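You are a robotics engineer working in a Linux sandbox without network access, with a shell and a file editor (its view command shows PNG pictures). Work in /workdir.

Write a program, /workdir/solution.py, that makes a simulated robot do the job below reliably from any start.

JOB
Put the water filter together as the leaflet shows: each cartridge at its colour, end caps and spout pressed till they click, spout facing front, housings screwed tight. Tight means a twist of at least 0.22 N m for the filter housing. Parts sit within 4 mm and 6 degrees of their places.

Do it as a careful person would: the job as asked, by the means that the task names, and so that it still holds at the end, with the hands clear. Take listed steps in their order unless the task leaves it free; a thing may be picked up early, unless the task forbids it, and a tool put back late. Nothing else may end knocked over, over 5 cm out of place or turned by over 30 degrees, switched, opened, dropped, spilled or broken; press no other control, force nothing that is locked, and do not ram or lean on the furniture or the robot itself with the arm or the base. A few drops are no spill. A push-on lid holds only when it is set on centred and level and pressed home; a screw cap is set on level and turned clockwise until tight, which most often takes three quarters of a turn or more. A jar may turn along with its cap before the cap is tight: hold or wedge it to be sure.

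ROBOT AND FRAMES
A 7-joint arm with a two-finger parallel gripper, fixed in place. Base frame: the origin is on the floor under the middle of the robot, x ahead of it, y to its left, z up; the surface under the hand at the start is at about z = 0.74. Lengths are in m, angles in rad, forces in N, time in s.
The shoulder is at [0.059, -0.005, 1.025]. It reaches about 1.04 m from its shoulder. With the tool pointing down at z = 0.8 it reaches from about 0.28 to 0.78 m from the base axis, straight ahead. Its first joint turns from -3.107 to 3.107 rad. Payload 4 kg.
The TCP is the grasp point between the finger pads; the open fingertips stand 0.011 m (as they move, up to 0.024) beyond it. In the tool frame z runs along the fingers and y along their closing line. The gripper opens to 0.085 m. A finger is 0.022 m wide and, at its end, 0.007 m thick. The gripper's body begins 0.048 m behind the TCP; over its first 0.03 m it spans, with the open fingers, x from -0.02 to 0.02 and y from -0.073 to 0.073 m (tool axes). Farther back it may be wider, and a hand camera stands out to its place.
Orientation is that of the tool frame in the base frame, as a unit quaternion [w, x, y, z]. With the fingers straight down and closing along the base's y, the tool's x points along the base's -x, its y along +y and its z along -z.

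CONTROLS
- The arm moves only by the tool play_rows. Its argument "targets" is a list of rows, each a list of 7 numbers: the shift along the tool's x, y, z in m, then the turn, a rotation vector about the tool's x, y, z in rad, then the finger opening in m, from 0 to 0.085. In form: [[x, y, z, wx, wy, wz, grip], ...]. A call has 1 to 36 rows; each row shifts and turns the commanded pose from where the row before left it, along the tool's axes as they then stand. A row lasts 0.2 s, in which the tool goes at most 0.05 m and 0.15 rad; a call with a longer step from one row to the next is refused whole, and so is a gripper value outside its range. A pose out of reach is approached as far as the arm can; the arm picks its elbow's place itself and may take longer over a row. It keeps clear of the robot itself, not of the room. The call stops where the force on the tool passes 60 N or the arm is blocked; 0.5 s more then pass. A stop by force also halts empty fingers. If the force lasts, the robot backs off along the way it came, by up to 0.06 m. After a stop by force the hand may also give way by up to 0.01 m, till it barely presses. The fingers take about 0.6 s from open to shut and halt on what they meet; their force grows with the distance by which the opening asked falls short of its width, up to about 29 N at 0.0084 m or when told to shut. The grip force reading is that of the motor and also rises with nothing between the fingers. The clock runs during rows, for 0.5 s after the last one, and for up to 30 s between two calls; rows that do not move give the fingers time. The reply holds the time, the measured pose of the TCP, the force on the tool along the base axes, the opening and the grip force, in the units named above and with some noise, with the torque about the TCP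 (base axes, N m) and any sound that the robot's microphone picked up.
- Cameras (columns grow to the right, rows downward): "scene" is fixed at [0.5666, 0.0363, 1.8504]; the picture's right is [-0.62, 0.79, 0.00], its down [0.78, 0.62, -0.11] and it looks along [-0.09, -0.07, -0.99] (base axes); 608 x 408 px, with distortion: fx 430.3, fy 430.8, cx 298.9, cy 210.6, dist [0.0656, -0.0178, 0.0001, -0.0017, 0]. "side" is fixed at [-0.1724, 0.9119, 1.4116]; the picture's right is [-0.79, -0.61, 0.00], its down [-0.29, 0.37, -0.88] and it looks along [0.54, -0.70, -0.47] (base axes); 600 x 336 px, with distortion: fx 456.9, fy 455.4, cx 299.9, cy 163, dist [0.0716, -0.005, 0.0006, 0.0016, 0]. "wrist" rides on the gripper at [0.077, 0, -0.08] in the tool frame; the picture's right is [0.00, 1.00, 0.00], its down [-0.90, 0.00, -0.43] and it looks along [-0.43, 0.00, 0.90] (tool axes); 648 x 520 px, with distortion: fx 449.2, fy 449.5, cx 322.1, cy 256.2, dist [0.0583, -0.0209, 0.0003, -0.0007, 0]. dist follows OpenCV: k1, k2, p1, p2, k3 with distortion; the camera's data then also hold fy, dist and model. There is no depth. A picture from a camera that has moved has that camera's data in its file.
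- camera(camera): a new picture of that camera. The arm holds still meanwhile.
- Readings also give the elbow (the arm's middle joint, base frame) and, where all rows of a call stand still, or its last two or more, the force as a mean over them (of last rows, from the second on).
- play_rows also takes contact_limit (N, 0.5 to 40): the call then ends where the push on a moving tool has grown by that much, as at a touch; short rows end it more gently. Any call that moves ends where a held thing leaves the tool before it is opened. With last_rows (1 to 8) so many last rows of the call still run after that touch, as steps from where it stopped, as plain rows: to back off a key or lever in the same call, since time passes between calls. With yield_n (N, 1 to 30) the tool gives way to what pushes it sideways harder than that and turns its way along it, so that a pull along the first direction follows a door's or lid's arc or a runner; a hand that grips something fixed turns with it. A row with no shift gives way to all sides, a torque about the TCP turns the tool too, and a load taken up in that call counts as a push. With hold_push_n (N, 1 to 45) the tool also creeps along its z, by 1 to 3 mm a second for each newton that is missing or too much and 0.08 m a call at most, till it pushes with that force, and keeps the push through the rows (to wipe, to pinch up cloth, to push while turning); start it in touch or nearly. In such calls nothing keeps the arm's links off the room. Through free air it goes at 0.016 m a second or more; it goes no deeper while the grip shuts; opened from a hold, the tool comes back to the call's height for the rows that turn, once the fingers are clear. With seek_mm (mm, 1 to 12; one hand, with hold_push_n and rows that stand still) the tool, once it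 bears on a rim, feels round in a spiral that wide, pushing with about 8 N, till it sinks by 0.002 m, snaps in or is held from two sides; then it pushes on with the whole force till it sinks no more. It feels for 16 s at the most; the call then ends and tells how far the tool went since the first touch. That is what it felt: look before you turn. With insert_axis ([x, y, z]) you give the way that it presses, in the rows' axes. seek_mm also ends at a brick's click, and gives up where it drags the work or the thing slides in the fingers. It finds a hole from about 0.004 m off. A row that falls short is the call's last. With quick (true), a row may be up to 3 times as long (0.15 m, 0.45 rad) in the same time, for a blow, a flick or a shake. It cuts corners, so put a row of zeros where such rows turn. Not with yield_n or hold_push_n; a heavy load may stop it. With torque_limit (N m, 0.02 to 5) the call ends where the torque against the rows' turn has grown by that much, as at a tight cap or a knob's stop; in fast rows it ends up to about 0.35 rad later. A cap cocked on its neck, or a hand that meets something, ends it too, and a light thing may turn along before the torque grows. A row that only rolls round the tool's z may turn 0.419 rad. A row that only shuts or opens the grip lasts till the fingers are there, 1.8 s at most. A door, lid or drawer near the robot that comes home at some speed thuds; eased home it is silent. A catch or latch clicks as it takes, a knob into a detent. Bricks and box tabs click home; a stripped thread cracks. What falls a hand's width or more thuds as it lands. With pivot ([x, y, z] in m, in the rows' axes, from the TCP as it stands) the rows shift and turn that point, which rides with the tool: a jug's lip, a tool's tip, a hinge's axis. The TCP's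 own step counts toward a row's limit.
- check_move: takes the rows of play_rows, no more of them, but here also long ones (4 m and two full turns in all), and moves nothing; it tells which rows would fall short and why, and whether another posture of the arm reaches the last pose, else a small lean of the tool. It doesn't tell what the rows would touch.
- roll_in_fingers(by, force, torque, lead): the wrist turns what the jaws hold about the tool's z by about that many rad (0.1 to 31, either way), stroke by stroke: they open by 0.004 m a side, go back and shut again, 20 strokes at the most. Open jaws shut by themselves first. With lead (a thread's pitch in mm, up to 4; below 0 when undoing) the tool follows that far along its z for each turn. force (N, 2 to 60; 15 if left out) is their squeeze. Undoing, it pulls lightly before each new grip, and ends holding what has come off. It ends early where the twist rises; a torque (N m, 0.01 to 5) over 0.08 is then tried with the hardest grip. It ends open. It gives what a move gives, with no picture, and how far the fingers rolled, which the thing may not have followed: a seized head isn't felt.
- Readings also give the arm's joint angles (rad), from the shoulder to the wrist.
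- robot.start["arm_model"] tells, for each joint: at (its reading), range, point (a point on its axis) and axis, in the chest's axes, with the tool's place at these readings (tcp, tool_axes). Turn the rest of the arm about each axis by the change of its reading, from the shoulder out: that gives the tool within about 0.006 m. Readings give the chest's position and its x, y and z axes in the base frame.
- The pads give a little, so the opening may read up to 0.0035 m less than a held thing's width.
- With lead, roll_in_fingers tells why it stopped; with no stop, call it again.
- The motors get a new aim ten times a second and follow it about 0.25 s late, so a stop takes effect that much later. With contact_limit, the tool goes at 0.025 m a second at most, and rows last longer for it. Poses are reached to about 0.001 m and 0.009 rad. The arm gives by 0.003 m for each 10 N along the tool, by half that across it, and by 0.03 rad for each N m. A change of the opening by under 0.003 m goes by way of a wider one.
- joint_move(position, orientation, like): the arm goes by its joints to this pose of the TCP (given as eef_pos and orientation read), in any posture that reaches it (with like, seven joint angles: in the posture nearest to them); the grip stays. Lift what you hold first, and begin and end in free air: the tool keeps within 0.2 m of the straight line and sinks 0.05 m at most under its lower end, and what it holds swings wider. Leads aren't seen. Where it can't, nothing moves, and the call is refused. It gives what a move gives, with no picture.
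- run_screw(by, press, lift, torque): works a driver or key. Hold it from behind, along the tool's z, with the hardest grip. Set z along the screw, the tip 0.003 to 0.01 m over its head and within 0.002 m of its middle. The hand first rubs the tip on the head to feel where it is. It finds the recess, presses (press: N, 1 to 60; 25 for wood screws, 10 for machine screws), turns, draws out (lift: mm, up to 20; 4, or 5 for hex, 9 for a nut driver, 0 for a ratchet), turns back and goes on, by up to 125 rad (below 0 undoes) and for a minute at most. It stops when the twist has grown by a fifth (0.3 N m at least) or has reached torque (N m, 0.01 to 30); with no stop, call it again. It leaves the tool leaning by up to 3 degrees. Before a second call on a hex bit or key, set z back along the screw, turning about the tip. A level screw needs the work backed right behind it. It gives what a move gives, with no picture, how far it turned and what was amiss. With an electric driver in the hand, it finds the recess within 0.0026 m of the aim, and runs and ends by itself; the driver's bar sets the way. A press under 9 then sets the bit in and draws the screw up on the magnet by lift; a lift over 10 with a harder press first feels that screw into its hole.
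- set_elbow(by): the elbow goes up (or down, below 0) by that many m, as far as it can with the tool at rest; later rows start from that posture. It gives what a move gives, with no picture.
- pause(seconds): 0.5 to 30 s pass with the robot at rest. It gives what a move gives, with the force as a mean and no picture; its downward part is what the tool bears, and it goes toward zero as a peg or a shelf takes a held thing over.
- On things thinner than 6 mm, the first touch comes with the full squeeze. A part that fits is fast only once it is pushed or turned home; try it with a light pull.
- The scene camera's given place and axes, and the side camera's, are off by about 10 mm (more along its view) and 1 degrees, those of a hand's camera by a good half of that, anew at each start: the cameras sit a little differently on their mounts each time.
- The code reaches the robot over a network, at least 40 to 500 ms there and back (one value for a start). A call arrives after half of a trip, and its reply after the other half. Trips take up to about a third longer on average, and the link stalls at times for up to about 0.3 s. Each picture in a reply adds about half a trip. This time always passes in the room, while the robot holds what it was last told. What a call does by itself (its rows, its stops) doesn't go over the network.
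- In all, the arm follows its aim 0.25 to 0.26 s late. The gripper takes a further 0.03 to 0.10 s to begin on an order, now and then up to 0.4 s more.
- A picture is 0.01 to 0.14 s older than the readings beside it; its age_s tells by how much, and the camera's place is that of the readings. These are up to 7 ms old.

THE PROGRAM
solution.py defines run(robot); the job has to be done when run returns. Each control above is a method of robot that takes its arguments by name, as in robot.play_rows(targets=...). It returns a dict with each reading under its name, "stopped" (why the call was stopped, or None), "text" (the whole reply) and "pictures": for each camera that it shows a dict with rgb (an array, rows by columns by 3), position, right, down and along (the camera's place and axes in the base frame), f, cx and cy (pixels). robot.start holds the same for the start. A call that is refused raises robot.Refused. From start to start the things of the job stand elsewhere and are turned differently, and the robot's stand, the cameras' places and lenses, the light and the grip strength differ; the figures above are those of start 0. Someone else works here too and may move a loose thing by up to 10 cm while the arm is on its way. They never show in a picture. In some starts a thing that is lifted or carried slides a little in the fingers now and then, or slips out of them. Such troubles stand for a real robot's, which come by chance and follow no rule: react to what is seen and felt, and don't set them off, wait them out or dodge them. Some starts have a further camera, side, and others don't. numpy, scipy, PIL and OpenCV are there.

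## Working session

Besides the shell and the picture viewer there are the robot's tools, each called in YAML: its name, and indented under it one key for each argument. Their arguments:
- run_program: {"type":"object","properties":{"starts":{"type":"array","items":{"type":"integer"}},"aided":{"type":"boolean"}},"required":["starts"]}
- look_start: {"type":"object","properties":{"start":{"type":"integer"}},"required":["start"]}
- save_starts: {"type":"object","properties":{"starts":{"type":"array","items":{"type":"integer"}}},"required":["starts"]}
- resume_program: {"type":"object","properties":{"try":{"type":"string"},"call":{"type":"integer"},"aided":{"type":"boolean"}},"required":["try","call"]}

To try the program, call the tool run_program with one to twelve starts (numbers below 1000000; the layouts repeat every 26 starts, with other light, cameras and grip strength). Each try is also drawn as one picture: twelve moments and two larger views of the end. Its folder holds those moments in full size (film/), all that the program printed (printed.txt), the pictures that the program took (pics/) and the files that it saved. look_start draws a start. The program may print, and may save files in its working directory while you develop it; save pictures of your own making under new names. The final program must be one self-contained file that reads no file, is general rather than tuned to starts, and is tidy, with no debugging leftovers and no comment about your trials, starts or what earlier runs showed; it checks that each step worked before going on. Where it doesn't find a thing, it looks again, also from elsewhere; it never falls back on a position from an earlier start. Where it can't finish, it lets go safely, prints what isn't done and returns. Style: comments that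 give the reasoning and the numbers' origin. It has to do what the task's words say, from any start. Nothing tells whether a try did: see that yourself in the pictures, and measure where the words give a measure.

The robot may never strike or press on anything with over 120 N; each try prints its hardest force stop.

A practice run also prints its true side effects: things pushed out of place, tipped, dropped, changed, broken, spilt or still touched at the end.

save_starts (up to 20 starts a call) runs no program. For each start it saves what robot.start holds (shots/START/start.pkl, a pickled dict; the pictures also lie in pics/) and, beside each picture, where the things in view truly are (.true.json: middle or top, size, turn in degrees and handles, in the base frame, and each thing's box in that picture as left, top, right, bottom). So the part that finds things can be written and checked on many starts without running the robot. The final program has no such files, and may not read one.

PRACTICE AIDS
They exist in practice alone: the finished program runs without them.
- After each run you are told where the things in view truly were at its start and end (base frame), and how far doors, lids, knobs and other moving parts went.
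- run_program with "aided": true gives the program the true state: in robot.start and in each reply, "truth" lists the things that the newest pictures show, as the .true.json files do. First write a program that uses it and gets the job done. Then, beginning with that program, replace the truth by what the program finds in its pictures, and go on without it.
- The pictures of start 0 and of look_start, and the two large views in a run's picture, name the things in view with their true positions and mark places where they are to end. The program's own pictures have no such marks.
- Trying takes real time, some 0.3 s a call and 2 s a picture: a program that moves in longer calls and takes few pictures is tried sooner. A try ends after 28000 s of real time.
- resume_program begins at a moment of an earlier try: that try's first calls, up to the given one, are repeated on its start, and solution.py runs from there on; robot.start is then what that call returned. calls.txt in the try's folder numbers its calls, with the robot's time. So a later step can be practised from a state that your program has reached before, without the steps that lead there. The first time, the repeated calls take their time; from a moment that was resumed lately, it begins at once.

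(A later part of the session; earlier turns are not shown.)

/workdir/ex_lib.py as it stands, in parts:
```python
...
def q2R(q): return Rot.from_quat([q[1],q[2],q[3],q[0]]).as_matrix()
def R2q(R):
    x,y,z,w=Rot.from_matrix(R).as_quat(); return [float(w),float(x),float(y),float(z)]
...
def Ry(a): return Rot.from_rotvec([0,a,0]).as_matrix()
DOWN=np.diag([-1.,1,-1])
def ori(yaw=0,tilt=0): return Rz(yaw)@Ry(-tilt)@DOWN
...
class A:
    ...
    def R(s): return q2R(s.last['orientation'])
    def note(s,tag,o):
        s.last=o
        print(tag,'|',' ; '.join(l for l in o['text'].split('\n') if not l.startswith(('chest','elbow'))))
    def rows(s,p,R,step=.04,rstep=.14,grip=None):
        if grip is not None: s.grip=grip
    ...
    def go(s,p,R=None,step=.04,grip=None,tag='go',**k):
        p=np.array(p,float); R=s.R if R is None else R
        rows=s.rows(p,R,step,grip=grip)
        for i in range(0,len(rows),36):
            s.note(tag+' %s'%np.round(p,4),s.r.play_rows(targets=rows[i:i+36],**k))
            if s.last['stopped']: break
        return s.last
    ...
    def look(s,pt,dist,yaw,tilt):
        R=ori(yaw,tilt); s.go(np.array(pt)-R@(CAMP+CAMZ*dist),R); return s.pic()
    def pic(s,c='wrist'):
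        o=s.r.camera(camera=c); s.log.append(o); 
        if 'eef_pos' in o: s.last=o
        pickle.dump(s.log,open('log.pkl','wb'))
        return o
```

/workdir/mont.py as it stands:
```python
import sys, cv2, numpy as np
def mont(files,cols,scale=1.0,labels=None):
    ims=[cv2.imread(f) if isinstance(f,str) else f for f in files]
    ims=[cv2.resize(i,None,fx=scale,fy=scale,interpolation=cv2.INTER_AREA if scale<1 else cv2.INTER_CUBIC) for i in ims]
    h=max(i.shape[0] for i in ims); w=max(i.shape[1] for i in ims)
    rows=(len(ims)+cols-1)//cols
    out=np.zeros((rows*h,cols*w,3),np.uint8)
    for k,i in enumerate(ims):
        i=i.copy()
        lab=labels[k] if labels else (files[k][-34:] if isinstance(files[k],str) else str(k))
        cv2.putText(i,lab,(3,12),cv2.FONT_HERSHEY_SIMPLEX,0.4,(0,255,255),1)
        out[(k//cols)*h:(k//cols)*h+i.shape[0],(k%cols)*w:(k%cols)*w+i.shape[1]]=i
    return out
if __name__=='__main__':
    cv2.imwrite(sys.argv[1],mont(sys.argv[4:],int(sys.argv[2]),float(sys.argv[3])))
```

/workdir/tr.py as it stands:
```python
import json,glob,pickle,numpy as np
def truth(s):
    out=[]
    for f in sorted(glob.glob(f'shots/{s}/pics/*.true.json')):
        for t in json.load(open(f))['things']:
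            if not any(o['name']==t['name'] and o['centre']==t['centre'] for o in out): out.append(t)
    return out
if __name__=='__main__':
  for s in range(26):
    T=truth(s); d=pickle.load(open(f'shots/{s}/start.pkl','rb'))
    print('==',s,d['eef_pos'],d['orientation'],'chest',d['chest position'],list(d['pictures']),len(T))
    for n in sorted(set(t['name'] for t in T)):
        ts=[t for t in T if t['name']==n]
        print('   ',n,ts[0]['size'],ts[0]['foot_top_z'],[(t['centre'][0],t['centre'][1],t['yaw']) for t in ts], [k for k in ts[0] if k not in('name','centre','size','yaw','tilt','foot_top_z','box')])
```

```bash
cd /workdir; ls runs/004_start1 runs/004_start1/pics; cat runs/004_start1/printed.txt | cut -c1-420 | head -40; cat runs/004_start1/calls.txt | cut -c1-200 | head
```

```text
runs/004_start1:
calls.txt
film
film.png
log.pkl
pics
printed.txt
solution.py

runs/004_start1/pics:
000_scene.json
000_scene.png
000_side.json
000_side.png
000_wrist.json
000_wrist.png
003_wrist.json
003_wrist.png
006_wrist.json
006_wrist.png
008_wrist.json
008_wrist.png
011_wrist.json
011_wrist.png
013_wrist.json
013_wrist.png
017_wrist.json
017_wrist.png
019_wrist.json
019_wrist.png
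023_wrist.json
023_wrist.png
025_wrist.json
025_wrist.png
030_wrist.json
030_wrist.png
034_wrist.json
034_wrist.png
['stopped', 'text', 'time_s', 'eef_pos', 'orientation', 'force', 'moment', 'width', 'gripper_force', 'joint angles', 'elbow', 'chest position', 'chest axes', 'truth', 'pictures', 'arm_model']
go [0.5  0.   1.05] | time_s: 1.4 ; eef_pos: [0.5005, -0.0011, 1.05] ; orientation: [0.001, -0.001, 1.0, -0.001] ; force: [0.3, 0.8, 0.0] ; moment: [0.0, 0.03, -0.02] ; width: 0.0851 ; gripper_force: 0.1 ; joint angles: [0.522, 0.37, 0.768, 1.478, -0.258, 1.395, -2.883] ; joints allow a turn about the tool's z of: [0.873, -6.283]
dict_keys(['stopped', 'text', 'time_s', 'eef_pos', 'orientation', 'force', 'moment', 'width', 'gripper_force', 'joint angles', 'elbow', "joints allow a turn about the tool's z of", 'chest position', 'chest axes', 'truth', 'pictures']) []
go [ 0.615  -0.0547  1.0533] | time_s: 3.4 ; eef_pos: [0.6147, -0.0536, 1.0537] ; orientation: [0.255, -0.11, 0.96, 0.03] ; force: [0.0, 0.7, 0.6] ; moment: [0.01, 0.01, 0.0] ; width: 0.0851 ; gripper_force: 0.1 ; joint angles: [0.255, 0.314, 0.637, 1.646, -0.604, 0.862, -2.285] ; joints allow a turn about the tool's z of: [0.873, -6.283]
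dict_keys(['stopped', 'text', 'taken', 'truth', 'pictures']) taken
go [0.7547 0.0802 1.0237] | time_s: 5.4 ; eef_pos: [0.7547, 0.0791, 1.0233] ; orientation: [0.212, -0.108, 0.971, 0.024] ; force: [-0.7, -0.4, 1.1] ; moment: [0.0, 0.02, -0.01] ; width: 0.0851 ; gripper_force: 0.0 ; joint angles: [0.386, 0.712, 0.639, 1.08, -0.586, 1.07, -2.691] ; joints allow a turn about the tool's z of: [0.524, -6.283]
go [ 0.7997 -0.1147  1.0237] | time_s: 8.1 ; eef_pos: [0.801, -0.1131, 1.0235] ; orientation: [0.218, -0.112, 0.969, 0.023] ; force: [0.2, 0.3, -0.5] ; moment: [0.05, 0.0, 0.02] ; width: 0.0851 ; gripper_force: 0.1 ; joint angles: [-0.045, 0.866, 0.557, 0.75, -0.686, 1.253, -2.457] ; joints allow a turn about the tool's z of: [0.698, -5.934]
go [ 0.7179 -0.1336  0.9037] | time_s: 10.7 ; eef_pos: [0.718, -0.1346, 0.9034] ; orientation: [0.217, -0.109, 0.97, 0.027] ; force: [0.0, -0.4, 0.5] ; moment: [-0.01, -0.04, 0.0] ; width: 0.0851 ; gripper_force: 0.1 ; joint angles: [-0.054, 0.757, 0.461, 1.367, -0.778, 0.827, -2.103] ; joints allow a turn about the tool's z of: [1.047, -6.283]
go [0.6729 0.0613 0.9037] | time_s: 13.6 ; eef_pos: [0.6724, 0.0611, 0.9043] ; orientation: [0.213, -0.11, 0.97, 0.024] ; force: [0.4, 0.9, 0.4] ; moment: [-0.03, 0.01, 0.02] ; width: 0.0851 ; gripper_force: 0.0 ; joint angles: [0.403, 0.632, 0.538, 1.635, -0.717, 0.62, -2.41] ; joints allow a turn about the tool's z of: [0.873, -6.283]
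go [0.45 0.   1.  ] | time_s: 16.8 ; eef_pos: [0.4501, 0.0005, 0.9982] ; orientation: [0.004, 0.0, 1.0, 0.001] ; force: [-0.3, -0.4, 0.5] ; moment: [-0.02, -0.04, 0.01] ; width: 0.0851 ; gripper_force: 0.0 ; joint angles: [0.668, 0.3, 0.878, 1.765, -0.251, 1.187, -2.861] ; joints allow a turn about the tool's z of: [1.047, -6.283]
go [0.6104 0.     0.875 ] | time_s: 18.7 ; eef_pos: [0.6097, 0.0012, 0.8744] ; orientation: [-0.219, 0.0, 0.976, -0.002] ; force: [0.3, 0.0, 1.4] ; moment: [0.01, -0.02, -0.01] ; width: 0.0851 ; gripper_force: 0.0 ; joint angles: [0.192, 1.136, 0.679, 0.696, -0.508, 1.871, -2.906] ; joints allow a turn about the tool's z of: [0.175, -6.283]
go [ 0.5408 -0.03    0.8546] | time_s: 21.4 ; eef_pos: [0.5392, -0.0319, 0.8551] ; orientation: [0.216, -0.001, 0.976, 0.002] ; force: [-0.8, -0.9, 0.4] ; moment: [0.0, -0.06, 0.03] ; width: 0.0851 ; gripper_force: 0.0 ; joint angles: [0.426, 0.525, 0.714, 2.154, -1.311, 0.412, -1.803] ; joints allow a turn about the tool's z of: [1.222, -6.283]
go [0.55 0.2  1.  ] | time_s: 24.1 ; eef_pos: [0.5514, 0.2004, 1.0002] ; orientation: [0.001, 0.003, 1.0, -0.006] ; force: [0.1, -0.5, -0.2] ; moment: [0.03, 0.0, 0.01] ; width: 0.0851 ; gripper_force: 0.0 ; joint angles: [0.972, 0.792, 1.239, 1.262, -0.728, 1.56, -3.0] ; joints allow a turn about the tool's z of: [0.175, -6.283]
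go [0.5889 0.3068 0.9056] | time_s: 25.7 ; eef_pos: [0.5881, 0.3082, 0.9054] ; orientation: [0.211, -0.172, 0.961, 0.042] ; force: [0.4, 1.0, 0.5] ; moment: [-0.01, 0.05, 0.01] ; width: 0.0851 ; gripper_force: 0.1 ; joint angles: [1.201, 0.806, 1.098, 1.66, -1.04, 0.798, -2.538] ; joints allow a turn about the tool's z of: [0.524, -6.283]
go [0.4413 0.404  0.8575] | time_s: 27.7 ; eef_pos: [0.442, 0.4049, 0.8572] ; orientation: [0.089, -0.17, 0.981, 0.014] ; force: [-0.3, -0.4, -0.6] ; moment: [0.02, 0.01, 0.0] ; width: 0.0851 ; gripper_force: 0.1 ; joint angles: [1.475, 0.916, 1.133, 1.593, -0.908, 1.035, -2.948] ; joints allow a turn about the tool's z of: [0.175, -6.283]
go [0.55 0.2  1.05] | time_s: 30.3 ; eef_pos: [0.5506, 0.1989, 1.05] ; orientation: [-0.002, -0.002, 1.0, 0.002] ; force: [0.7, -0.4, -1.1] ; moment: [-0.01, 0.01, 0.0] ; width: 0.0851 ; gripper_force: 0.1 ; joint angles: [0.934, 0.745, 1.241, 1.141, -0.705, 1.681, -3.026] ; joints allow a turn about the tool's z of: [0.175, -6.283]
go [ 0.45 -0.15  1.05] | time_s: 33.0 ; eef_pos: [0.4502, -0.1502, 1.0491] ; orientation: [-0.001, -0.003, 1.0, 0.003] ; force: [-0.9, -0.2, -0.1] ; moment: [-0.03, 0.0, 0.03] ; width: 0.0851 ; gripper_force: 0.0 ; joint angles: [0.464, 0.475, 1.299, 1.557, -0.464, 1.466, -2.279] ; joints allow a turn about the tool's z of: [1.222, -5.76]
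go [ 0.494  -0.17    0.9545] | time_s: 34.4 ; eef_pos: [0.4947, -0.1701, 0.9551] ; orientation: [0.086, 0.004, 0.996, 0.0] ; force: [-0.1, -0.5, -0.7] ; moment: [0.01, 0.0, 0.01] ; width: 0.0851 ; gripper_force: 0.0 ; joint angles: [0.358, 0.56, 1.189, 1.775, -0.719, 1.105, -2.091] ; joints allow a turn about the tool's z of: [1.222, -6.283]
go [ 0.55 -0.15  1.05] | time_s: 36.0 ; eef_pos: [0.5488, -0.1492, 1.0487] ; orientation: [0.002, 0.0, 1.0, -0.005] ; force: [0.2, -0.7, -0.1] ; moment: [0.01, 0.03, 0.02] ; width: 0.0851 ; gripper_force: 0.0 ; joint angles: [0.291, 0.67, 1.175, 1.232, -0.606, 1.595, -2.377] ; joints allow a turn about the tool's z of: [0.873, -6.109]
go [ 0.6504 -0.2589  0.9706] | time_s: 38.1 ; eef_pos: [0.6512, -0.2589, 0.9701] ; orientation: [0.155, 0.416, 0.893, -0.072] ; force: [0.5, 0.2, 0.0] ; moment: [0.02, 0.03, 0.01] ; width: 0.0851 ; gripper_force: 0.0 ; joint angles: [0.241, 0.934, 1.321, 1.267, -0.918, 1.216, -3.07] ; joints allow a turn about the tool's z of: [0.0, -6.283]
1 1.4 s play_rows
2 3.4 s play_rows
3 3.6 s camera
4 5.4 s play_rows
5 5.6 s camera
6 8.1 s play_rows
7 8.3 s camera
8 10.7 s play_rows
9 10.8 s camera
10 13.6 s play_rows
```

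```bash
cd /workdir; python3 - <<'E'
import cv2
from mont import mont
P='runs/004_start1/pics/'
cv2.imwrite('v/a.png',mont([cv2.imread(P+f'{k:03d}_wrist.png')[::-1,::-1] for k in (6,8,13,11)],2,1.5))
cv2.imwrite('v/b.png',mont([cv2.imread(P+f'{k:03d}_wrist.png')[::-1,::-1] for k in (17,19,23,25,30,34)],3,1.0))
cv2.imwrite('v/c.png',mont([cv2.imread(P+f'{k:03d}_wrist.png')[::-1,::-1] for k in (3,)],1,2.0))
E
```

```text
(no output)
```

View /workdir/v/a.png

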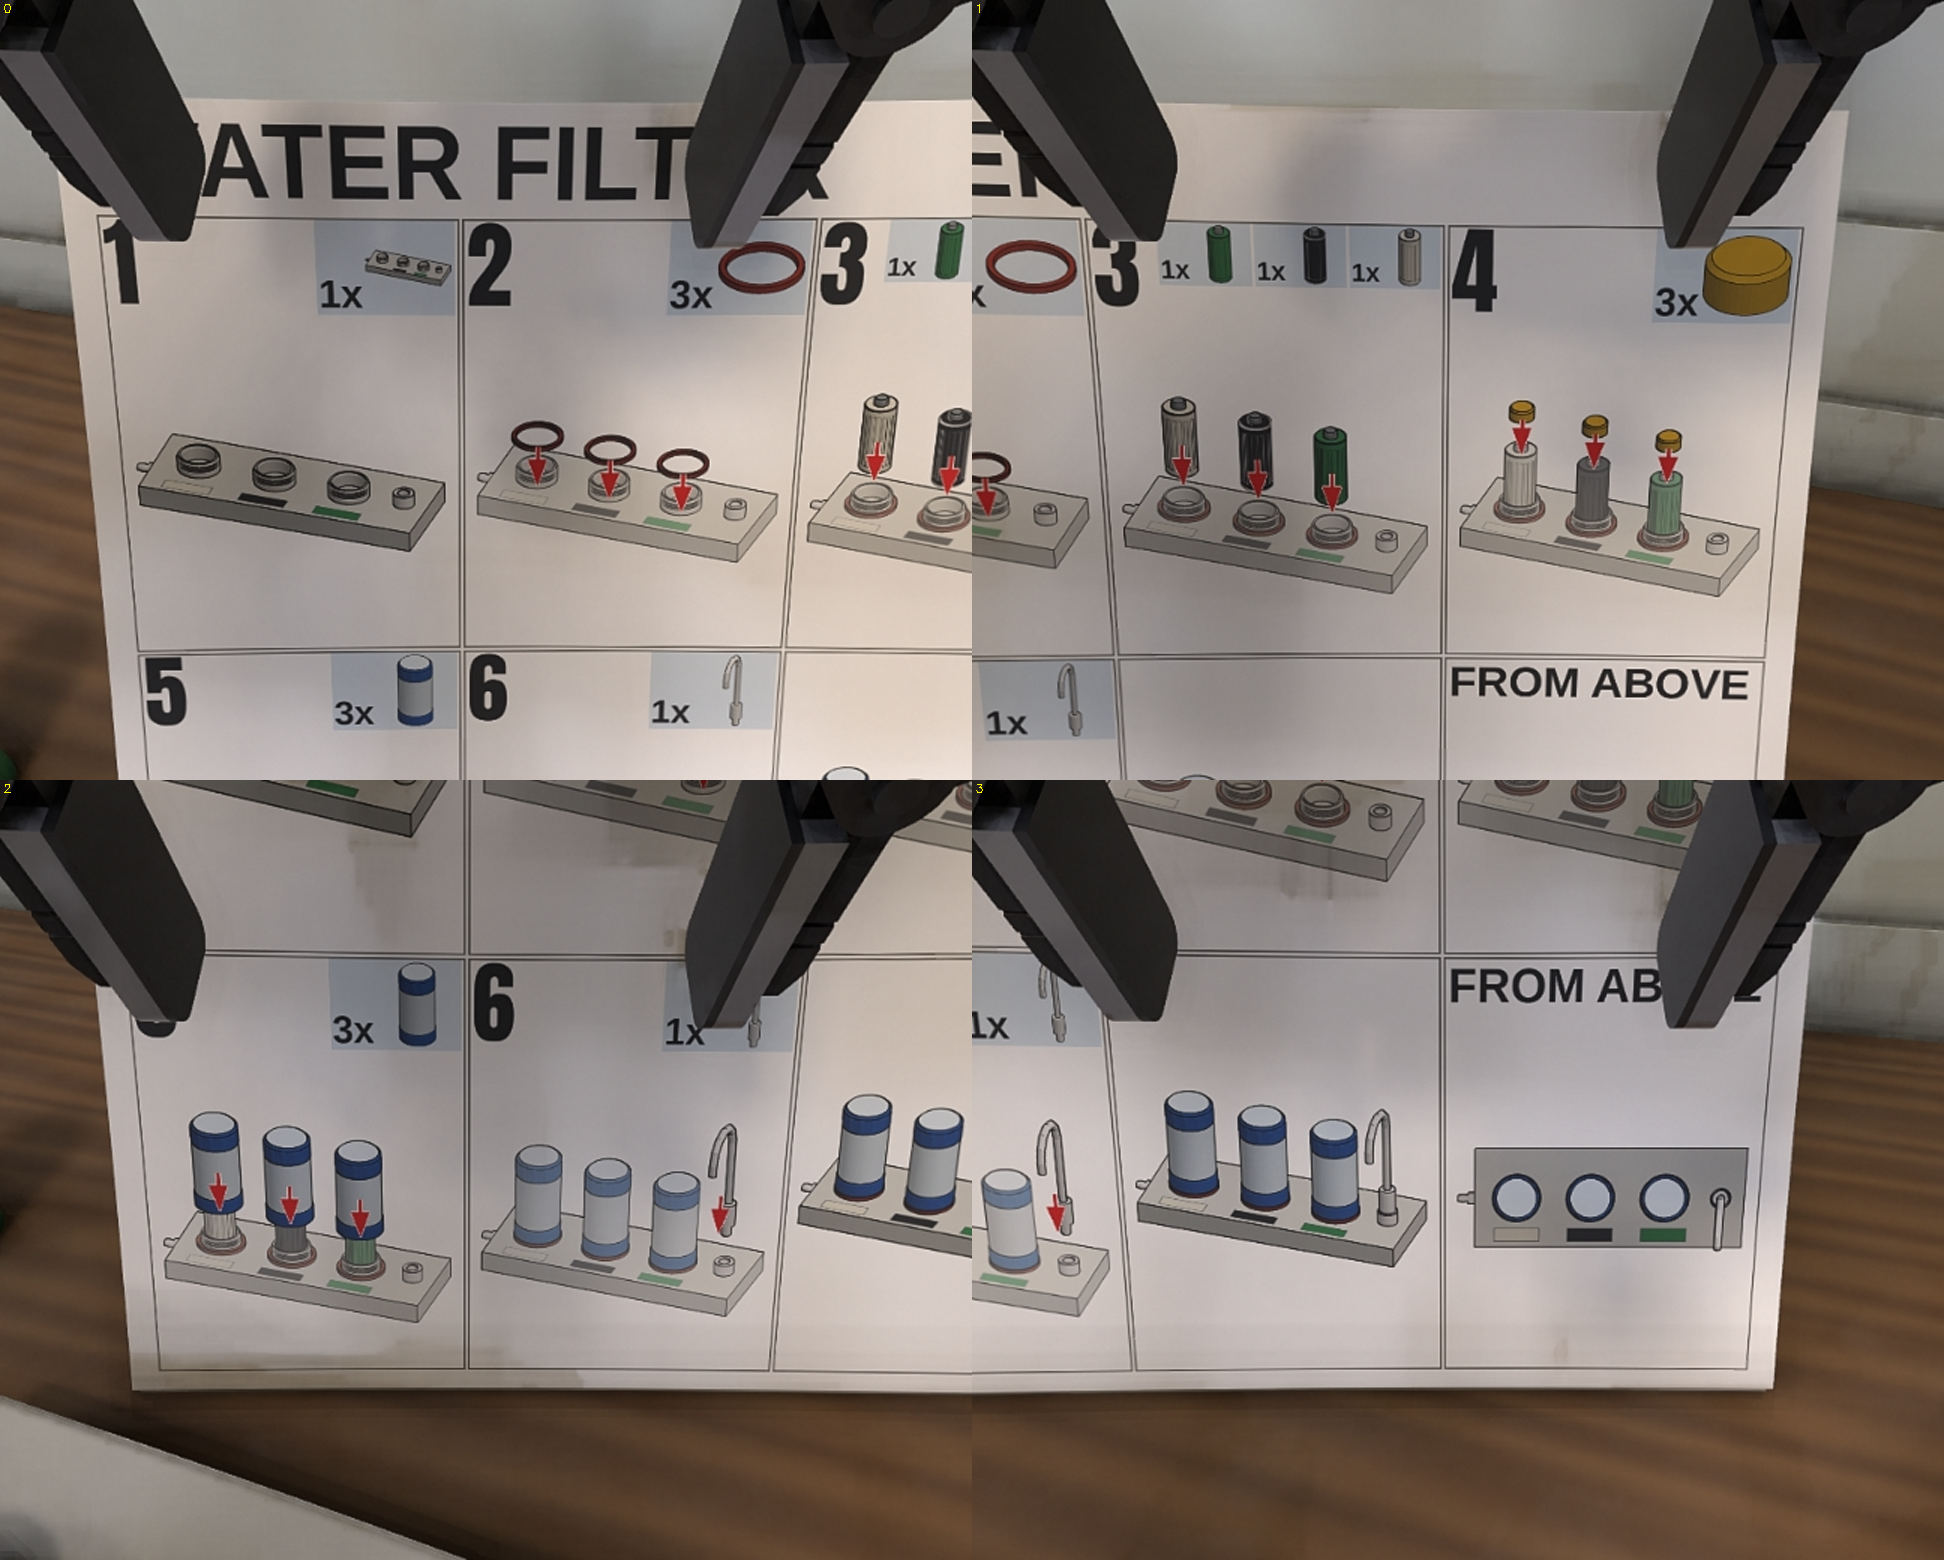

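View /workdir/v/b.png

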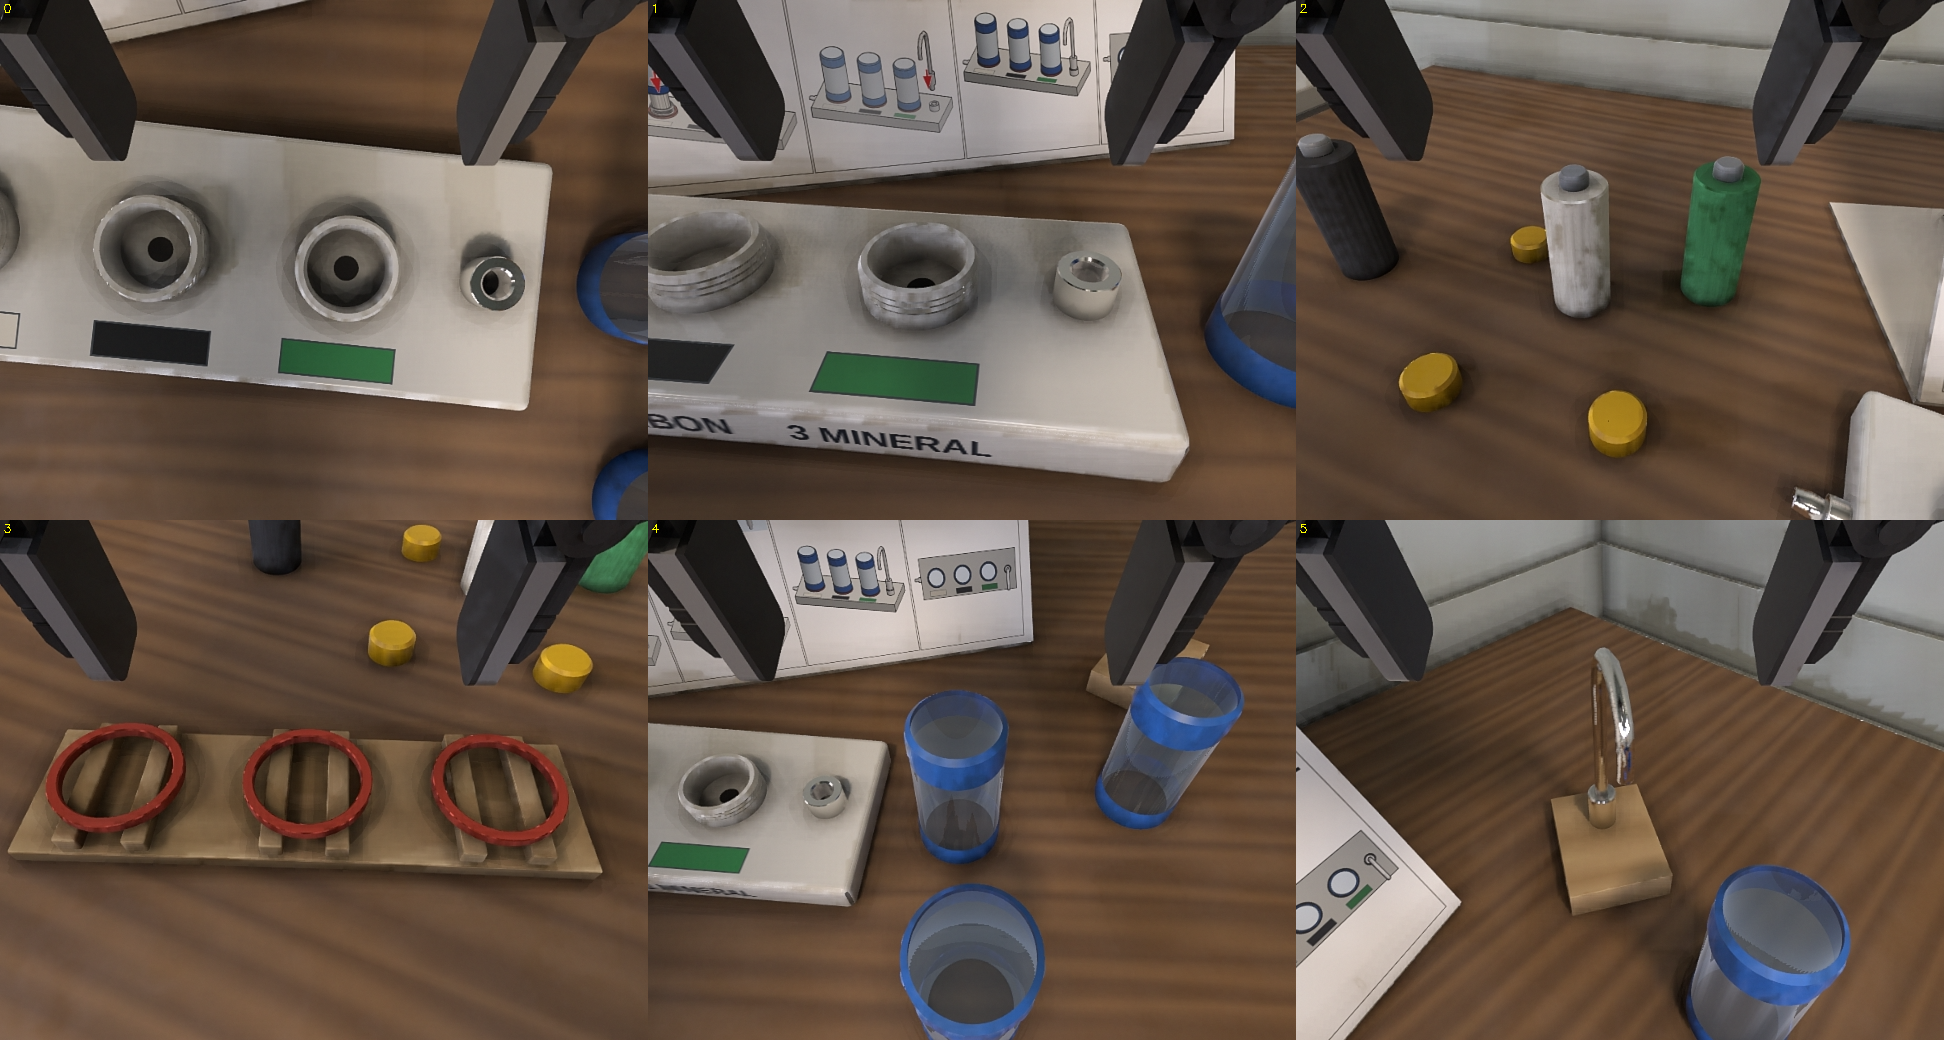

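View /workdir/v/c.png

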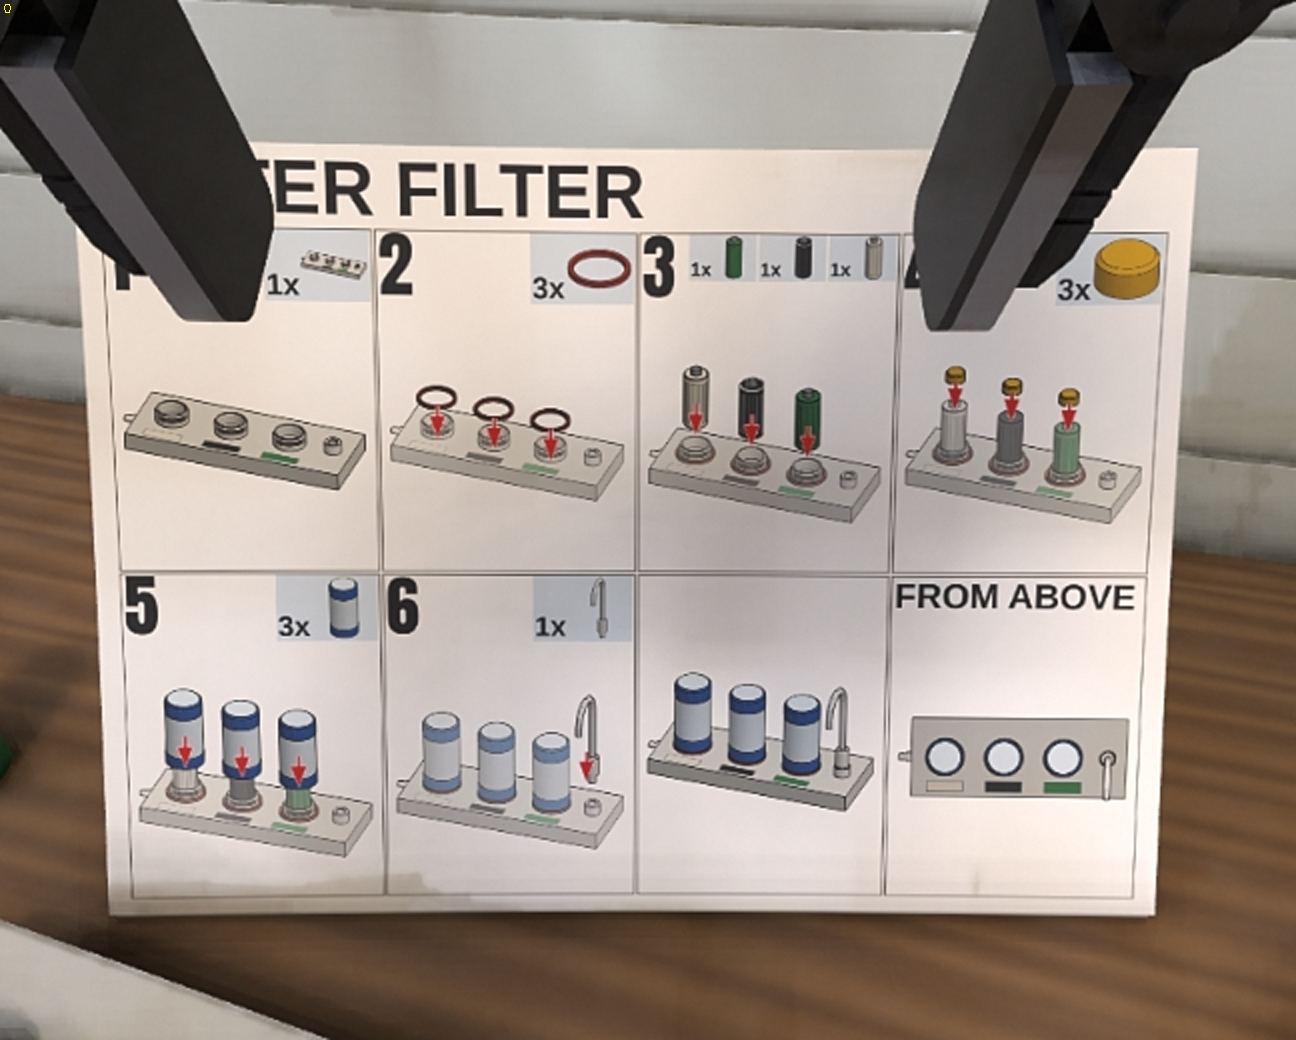

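```bash
cd /workdir
python3 - <<'E'
import re
s=open('ex_lib.py').read()
s=s.replace("DOWN=np.diag([-1.,1,-1])","DOWN=np.diag([1.,-1,-1])")
s=s.replace("        if 'eef_pos' in o: s.last=o\n","        o['state']={k:v for k,v in s.last.items() if k not in ('pictures','truth')}\n")
s=s.replace("""' ; '.join(l for l in o['text'].split('\\n') if not l.startswith(('chest','elbow'))))""","""' ; '.join(l for l in o['text'].split('\\n') if not l.startswith(('chest','elbow','joints allow'))))""")
open('ex_lib.py','w').write(s)
E
cat ex_lib.py > solution.py; cat >> solution.py <<'E'
def run(robot):
    a=A(robot); d=np.radians
    a.go([.5,0,1.1])
    a.note('jm',robot.joint_move(position=[.5,0,1.1],orientation=R2q(ori(0,0)),like=[0,.4,0,1.3,0,1.4,0]))
    a.pic()
    for i in range(4): a.note('zero',robot.play_rows(targets=[[0,0,0,0,0,0,.085]]))
    for i in range(4): a.note('+.5x',robot.play_rows(targets=[[0.0005,0,0,0,0,0,.085]]))
    for i in range(4): a.go([.5,0,1.1],ori(0,0))
    a.note('pause',robot.pause(seconds=1))
    a.go([.52,0.05,1.0],ori(0,0))
    for i in range(4): a.go([.52,0.05,1.0],ori(0,0))
    c=np.array([.576,.058,.77]); u=np.array([np.cos(d(-95)),np.sin(d(-95)),0])
    for yaw,tilt,dist,k in ((0,25,.34,0),(0,25,.22,-.06),(0,25,.22,.06),(0,0,.26,0),(60,0,.27,0),(90,25,.25,.05),(140,0,.27,0),(90,0,.27,0),(0,0,.35,0),(-60,0,.27,0),(-90,20,.25,-.05),(-140,0,.27,0),(-160,-25,.25,0)):
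        a.look(c+u*k,dist,d(yaw),d(tilt)); a.pic()
    a.go([.5,0,1.05],ori(d(-60),0))
    a.go([.5,0,1.15],ori(0,d(25)))
    for y in (0,35,-35):
        a.look([.6*np.cos(d(y)),.6*np.sin(d(y)),.74],.5,d(y),d(25))
E
```

```text
(no output)
```

run_program:
  starts: [1]

```text
start 1: the program ran to its end; ended at 78 s after 68 calls; force stops 0; side effects: none; picture: runs/005_start1/film.png
truly, at the start (base frame, m): water filter base middle [0.576, 0.058, 0.763], turned -95.0 degrees; housing gasket middle [0.44, 0.494, 0.758], turned -72.0 degrees; sediment cartridge middle [0.678, 0.361, 0.786], turned -88.0 degrees; housing gasket middle [0.466, 0.413, 0.758], turned -72.0 degrees; carbon cartridge middle [0.658, 0.513, 0.786], turned -98.0 degrees; housing gasket middle [0.493, 0.332, 0.758], turned -72.0 degrees; mineral cartridge middle [0.717, 0.287, 0.786], turned -117.0 degrees; cartridge end cap middle [0.712, 0.416, 0.747], turned -95.0 degrees; filter housing middle [0.447, -0.178, 0.795], turned -80.0 degrees; cartridge end cap middle [0.589, 0.406, 0.747], turned -104.0 degrees; filter housing middle [0.589, -0.3, 0.795], turned -71.0 degrees; cartridge end cap middle [0.601, 0.307, 0.747], turned -99.0 degrees; filter housing middle [0.561, -0.17, 0.795], turned -120.0 degrees; filter spout middle [0.707, -0.327, 0.831], turned -126.0 degrees; water filter leaflet middle [0.81, -0.012, 0.873], turned -77.0 degrees; spout block middle [0.719, -0.336, 0.752], turned -126.0 degrees
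truly, at the end (base frame, m): water filter base middle [0.576, 0.058, 0.763], turned -95.0 degrees; housing gasket middle [0.44, 0.494, 0.758], turned -72.0 degrees; sediment cartridge middle [0.678, 0.361, 0.786], turned -88.0 degrees; housing gasket middle [0.466, 0.413, 0.758], turned -72.0 degrees; carbon cartridge middle [0.658, 0.513, 0.786], turned -98.0 degrees; housing gasket middle [0.493, 0.332, 0.758], turned -72.0 degrees; mineral cartridge middle [0.717, 0.287, 0.786], turned -117.0 degrees; cartridge end cap middle [0.712, 0.416, 0.747], turned -95.0 degrees; filter housing middle [0.447, -0.178, 0.795], turned -80.0 degrees; cartridge end cap middle [0.589, 0.406, 0.747], turned -104.0 degrees; filter housing middle [0.589, -0.3, 0.795], turned -71.0 degrees; cartridge end cap middle [0.601, 0.307, 0.747], turned -99.0 degrees; filter housing middle [0.561, -0.17, 0.795], turned -120.0 degrees; filter spout middle [0.707, -0.327, 0.831], turned -126.0 degrees
ime_s: 53.6 ; eef_pos: [0.5951, 0.0235, 0.9336] ; orientation: [0.001, 0.867, -0.499, -0.002] ; force: [-0.3, 0.1, 0.5] ; moment: [-0.01, 0.01, 0.02] ; width: 0.0851 ; gripper_force: 0.2 ; joint angles: [0.063, 0.627, 0.037, 1.344, -0.023, 1.175, -1.068]
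go [0.5804 0.129  0.9174] | time_s: 56.0 ; eef_pos: [0.5793, 0.1301, 0.9178] ; orientation: [0.123, 0.697, -0.695, 0.125] ; force: [0.1, -0.4, 0.0] ; moment: [-0.01, -0.01, 0.0] ; width: 0.0851 ; gripper_force: 0.0 ; joint angles: [0.585, 0.744, 0.302, 1.264, 0.134, 1.279, -1.962]
go [0.546  0.0329 0.9338] | time_s: 58.6 ; eef_pos: [0.5467, 0.0318, 0.933] ; orientation: [0.001, -0.338, 0.941, -0.001] ; force: [0.5, 0.5, 0.0] ; moment: [0.01, -0.02, 0.0] ; width: 0.0851 ; gripper_force: 0.1 ; joint angles: [0.332, 0.538, 0.421, 1.548, -0.236, 1.105, -2.309]
go [0.4921 0.0275 0.8892] | time_s: 60.9 ; eef_pos: [0.4922, 0.0268, 0.8896] ; orientation: [0.213, -0.171, 0.961, 0.039] ; force: [-0.5, -1.2, 0.3] ; moment: [0.04, 0.02, 0.02] ; width: 0.0851 ; gripper_force: 0.1 ; joint angles: [-0.01, 0.307, 0.068, 2.217, -0.75, 0.293, -2.028]
go [0.5  0.   1.05] | time_s: 64.8 ; eef_pos: [0.4996, 0.0006, 1.0493] ; orientation: [0.0, 0.866, -0.499, 0.001] ; force: [1.2, 0.1, 0.0] ; moment: [0.0, -0.01, -0.01] ; width: 0.0851 ; gripper_force: 0.1 ; joint angles: [-0.002, 0.318, -0.002, 1.463, 0.0, 1.36, -1.045]
go [0.5  0.   1.15] | time_s: 67.3 ; eef_pos: [0.5016, 0.0001, 1.1501] ; orientation: [0.002, 0.977, 0.001, 0.214] ; force: [-0.3, -0.3, -0.4] ; moment: [-0.03, 0.01, 0.01] ; width: 0.0851 ; gripper_force: 0.0 ; joint angles: [-0.089, -0.002, -0.087, 1.618, 0.003, 1.094, 0.003]
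go [0.5681 0.     1.135 ] | time_s: 69.2 ; eef_pos: [0.5681, -0.0005, 1.1353] ; orientation: [-0.002, 0.976, -0.001, 0.216] ; force: [-0.4, 0.1, -0.3] ; moment: [0.0, 0.02, 0.0] ; width: 0.0851 ; gripper_force: 0.0 ; joint angles: [-0.077, 0.155, -0.084, 1.494, 0.012, 1.058, -0.01]
go [0.4653 0.3258 1.135 ] | time_s: 72.7 ; eef_pos: [0.4651, 0.3242, 1.1339] ; orientation: [-0.067, 0.931, 0.293, 0.208] ; force: [-0.5, 0.2, 0.2] ; moment: [-0.02, 0.0, 0.01] ; width: 0.0851 ; gripper_force: 0.1 ; joint angles: [0.38, 0.201, -0.393, 1.463, 0.152, 1.061, -0.183]
go [ 0.4653 -0.3258  1.135 ] | time_s: 77.8 ; eef_pos: [0.4675, -0.3233, 1.1399] ; orientation: [0.067, 0.931, -0.292, 0.206] ; force: [-0.3, 1.2, -0.2] ; moment: [0.02, 0.01, 0.01] ; width: 0.0851 ; gripper_force: 0.1 ; joint angles: [-0.394, 0.18, 0.37, 1.459, -0.133, 1.084, 0.175]
```

```bash
cd /workdir; sed 's/; force.*joint angles//; s/orientation//; s/eef_pos//' runs/005_start1/printed.txt | head -22;  python3 - <<'E'
import cv2,pickle,numpy as np
from mont import mont
from ex_lib import *
L=pickle.load(open('runs/005_start1/log.pkl','rb'))
np.set_printoptions(precision=5,suppress=True,linewidth=200)
for o in L:
    p=o['pictures']['wrist']; s=o['state']; R=q2R(s['orientation']); Rc=np.array([p['right'],p['down'],p['along']]).T
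    print(R.T@(p['position']-np.array(s['eef_pos'])), Rot.from_matrix(R.T@Rc).as_rotvec(), p['position'],p['age_s'])
print({k:v for k,v in p.items() if k!='rgb'}); print(s['eef_pos'],s['orientation'])
cv2.imwrite('v/a.png',mont([o['pictures']['wrist']['rgb'][...,::-1] for o in L[1:27:2]+L[27:]],4,.75))
import glob,json
print(set((lambda j:(j['f'],j['fy'],j['cx'],j['cy'],tuple(j['dist'])))(json.load(open(f))) for f in glob.glob('shots/*/pics/000_wrist.json')))
E
```

```text
go [0.5 0.  1.1] | time_s: 1.4 ; : [0.4999, 0.0, 1.0998] ; : [0.002, -0.001, 1.0, -0.001] : [0.518, 0.347, 0.773, 1.346, -0.237, 1.539, -2.908]
jm | time_s: 10.7 ; : [0.4997, 0.0, 1.1001] ; : [0.0, 1.0, 0.001, 0.0] : [0.012, 0.304, 0.021, 1.321, -0.005, 1.518, 0.01]
zero | time_s: 11.8 ; : [0.4997, 0.0, 1.1001] ; : [0.0, 1.0, 0.001, 0.0] : [0.012, 0.304, 0.021, 1.321, -0.007, 1.518, 0.01]
zero | time_s: 12.7 ; : [0.4997, 0.0, 1.1001] ; : [0.0, 1.0, 0.001, -0.001] : [0.012, 0.304, 0.021, 1.321, -0.007, 1.518, 0.01]
zero | time_s: 13.6 ; : [0.4997, 0.0, 1.1001] ; : [0.0, 1.0, 0.001, -0.001] : [0.012, 0.304, 0.021, 1.321, -0.007, 1.518, 0.01]
zero | time_s: 14.5 ; : [0.4997, 0.0, 1.1001] ; : [0.0, 1.0, 0.001, -0.001] : [0.012, 0.304, 0.021, 1.321, -0.007, 1.518, 0.01]
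+.5x | time_s: 15.4 ; : [0.5006, 0.0004, 1.0998] ; : [0.0, 1.0, 0.001, -0.001] : [0.012, 0.307, 0.021, 1.318, -0.007, 1.52, 0.01]
+.5x | time_s: 16.3 ; : [0.5006, 0.0004, 1.1] ; : [0.0, 1.0, 0.001, 0.0] : [0.012, 0.305, 0.021, 1.318, -0.007, 1.518, 0.01]
+.5x | time_s: 17.2 ; : [0.5018, 0.0002, 1.0999] ; : [0.0, 1.0, 0.001, -0.001] : [0.012, 0.309, 0.021, 1.314, -0.007, 1.52, 0.01]
+.5x | time_s: 18.1 ; : [0.5017, 0.0002, 1.1] ; : [0.0, 1.0, 0.001, -0.001] : [0.012, 0.309, 0.021, 1.314, -0.007, 1.52, 0.01]
go [0.5 0.  1.1] | time_s: 19.0 ; : [0.5002, 0.0001, 1.0998] ; : [0.0, 1.0, 0.001, 0.0] : [0.012, 0.305, 0.021, 1.319, -0.007, 1.518, 0.01]
go [0.5 0.  1.1] | time_s: 19.9 ; : [0.5002, 0.0001, 1.0999] ; : [0.0, 1.0, -0.004, 0.0] : [0.014, 0.304, 0.023, 1.319, -0.007, 1.518, 0.002]
go [0.5 0.  1.1] | time_s: 20.8 ; : [0.5001, 0.0001, 1.1] ; : [0.0, 1.0, 0.001, 0.0] : [0.012, 0.304, 0.021, 1.319, -0.007, 1.518, 0.01]
go [0.5 0.  1.1] | time_s: 21.7 ; : [0.5002, 0.0001, 1.0999] ; : [0.0, 1.0, 0.001, 0.0] : [0.012, 0.304, 0.021, 1.319, -0.007, 1.518, 0.01]
pause | time_s: 23.4 ; : [0.5002, 0.0001, 1.1] ; : [0.0, 1.0, 0.001, 0.0] : [0.012, 0.304, 0.021, 1.319, -0.007, 1.518, 0.01]
go [0.52 0.05 1.  ] | time_s: 24.7 ; : [0.5194, 0.0506, 1.0009] ; : [0.001, 1.0, 0.001, -0.001] : [0.105, 0.405, -0.003, 1.494, 0.003, 1.246, -0.108]
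go [0.52 0.05 1.  ] | time_s: 25.8 ; : [0.52, 0.0497, 0.9995] ; : [0.0, 1.0, 0.001, -0.001] : [0.101, 0.405, -0.003, 1.497, 0.002, 1.239, -0.105]
go [0.52 0.05 1.  ] | time_s: 26.7 ; : [0.52, 0.0499, 1.0009] ; : [0.0, 1.0, -0.003, 0.004] : [0.105, 0.398, -0.002, 1.504, 0.002, 1.23, -0.113]
go [0.52 0.05 1.  ] | time_s: 27.6 ; : [0.5201, 0.0499, 0.9996] ; : [0.0, 1.0, 0.001, -0.001] : [0.103, 0.405, -0.003, 1.497, 0.002, 1.239, -0.105]
go [0.52 0.05 1.  ] | time_s: 28.5 ; : [0.5202, 0.0499, 0.9999] ; : [0.0, 1.0, 0.001, 0.0] : [0.103, 0.405, -0.003, 1.497, 0.002, 1.239, -0.105]
go [0.5428 0.058  1.005 ] | time_s: 30.0 ; : [0.5427, 0.0574, 1.0046] ; : [0.0, 0.976, -0.002, 0.216] : [0.169, 0.195, 0.012, 1.88, 0.112, 0.641, -0.239]
go [0.547  0.1178 0.885 ] | time_s: 32.2 ; : [0.5481, 0.1182, 0.8852] ; : [-0.001, 0.976, 0.001, 0.216] : [0.408, 0.428, 0.126, 2.021, 0.264, 0.286, -0.541]
[ 0.0776  -0.00064 -0.0796 ] [-0.35041 -0.35054  1.54213] [0.5773 0.0008 1.1797] 0.043
[ 0.07749 -0.00063 -0.07975] [-0.35164 -0.34935  1.54284] [0.5793 0.0578 1.1096] 0.036
[ 0.0774  -0.00053 -0.07979] [-0.35145 -0.34924  1.54308] [0.5792 0.0577 1.1096] 0.025
[ 0.07695 -0.00027 -0.07978] [-0.34965 -0.34942  1.54256] [0.5842 0.1184 0.99  ] 0.029
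[ 0.07699  0.00003 -0.07987] [-0.34929 -0.3498   1.54276] [0.5842 0.1181 0.9901] 0.041
[ 0.07693  0.00064 -0.07927] [-0.35052 -0.35151  1.54461] [ 0.5716 -0.0027  0.9894] 0.042
[ 0.07698  0.00034 -0.07936] [-0.35083 -0.35135  1.54453] [ 0.5716 -0.0024  0.9895] 0.021
[ 0.0771  -0.00052 -0.0791 ] [-0.34873 -0.35016  1.54332] [0.6879 0.0581 1.0041] 0.037
[ 0.0769  -0.00062 -0.0792 ] [-0.34797 -0.34963  1.54322] [0.6877 0.0582 1.0042] 0.05
[ 0.07744  0.00067 -0.07962] [-0.34657 -0.35016  1.54417] [0.6339 0.1585 1.013 ] 0.031
[ 0.07754  0.00084 -0.07962] [-0.34614 -0.35048  1.54505] [0.6341 0.1585 1.013 ] 0.03
[ 0.07663  0.00093 -0.07951] [-0.34823 -0.35131  1.54641] [0.572  0.0103 1.0208] 0.033
[ 0.07685  0.00113 -0.0793 ] [-0.34821 -0.35246  1.54669] [0.5722 0.0106 1.0207] 0.026
[ 0.07729  0.00053 -0.07948] [-0.34809 -0.34764  1.54314] [0.4885 0.1329 1.0123] 0.031
[ 0.07721  0.0006  -0.07948] [-0.34765 -0.34695  1.54428] [0.4886 0.1329 1.0123] 0.024
[ 0.07733  0.00092 -0.07988] [-0.34517 -0.3526   1.54587] [0.5768 0.1749 1.0138] 0.019
[ 0.07743  0.00092 -0.07988] [-0.34547 -0.35202  1.54475] [0.5768 0.175  1.0138] 0.028
[ 0.0774  -0.00043 -0.0794 ] [-0.35042 -0.34819  1.54124] [0.7274 0.0575 1.0852] 0.04
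[ 0.0773  -0.00053 -0.0794 ] [-0.35062 -0.34775  1.54018] [0.7273 0.0576 1.0852] 0.019
[ 0.07674 -0.00034 -0.07989] [-0.34898 -0.34758  1.54203] [ 0.6343 -0.0427  1.0133] 0.044
[ 0.07665 -0.00039 -0.07989] [-0.34914 -0.34702  1.54108] [ 0.6343 -0.0426  1.0133] 0.023
[ 0.07699 -0.00048 -0.0795 ] [-0.34794 -0.3494   1.54519] [0.5797 0.0853 1.019 ] 0.046
[ 0.07702 -0.00068 -0.07928] [-0.34852 -0.34926  1.54482] [0.5799 0.0852 1.0188] 0.025
[ 0.07614 -0.00007 -0.08019] [-0.34961 -0.346    1.54131] [ 0.4878 -0.0166  1.0131] 0.017
[ 0.07612 -0.00021 -0.08029] [-0.34906 -0.3454   1.54012] [ 0.4879 -0.0167  1.0132] 0.04
[ 0.07659  0.00048 -0.07944] [-0.34956 -0.34603  1.54358] [ 0.3954 -0.0084  0.9292] 0.05
[ 0.07642  0.00042 -0.07936] [-0.3497  -0.34575  1.54328] [ 0.3956 -0.0084  0.9292] 0.045
[ 0.07731 -0.0005  -0.07983] [-0.34962 -0.35009  1.54358] [ 0.6045 -0.0005  1.2403] 0.042
[ 0.07764 -0.00018 -0.07959] [-0.34995 -0.35103  1.54214] [0.4949 0.3449 1.239 ] 0.047
[ 0.07696 -0.00062 -0.07929] [-0.35103 -0.34926  1.54238] [ 0.4978 -0.3431  1.2443] 0.05
{'position': array([ 0.4978, -0.3431,  1.2443]), 'right': array([-0.5722, -0.8201,  0.0055]), 'down': array([-0.8201,  0.5722,  0.0096]), 'along': array([-0.011 ,  0.0009, -1.    ]), 'f': 449.2, 'cx': 322.1, 'cy': 256.2, 'fy': 449.5, 'dist': array([ 0.0583, -0.0209,  0.0003, -0.0007,  0.    ]), 'model': 'radial', 'age_s': 0.05}
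[0.4675, -0.3233, 1.1399] [0.067, 0.931, -0.292, 0.206]
{(449.2, 449.5, 322.1, 256.2, (0.0583, -0.0209, 0.0003, -0.0007, 0))}
```

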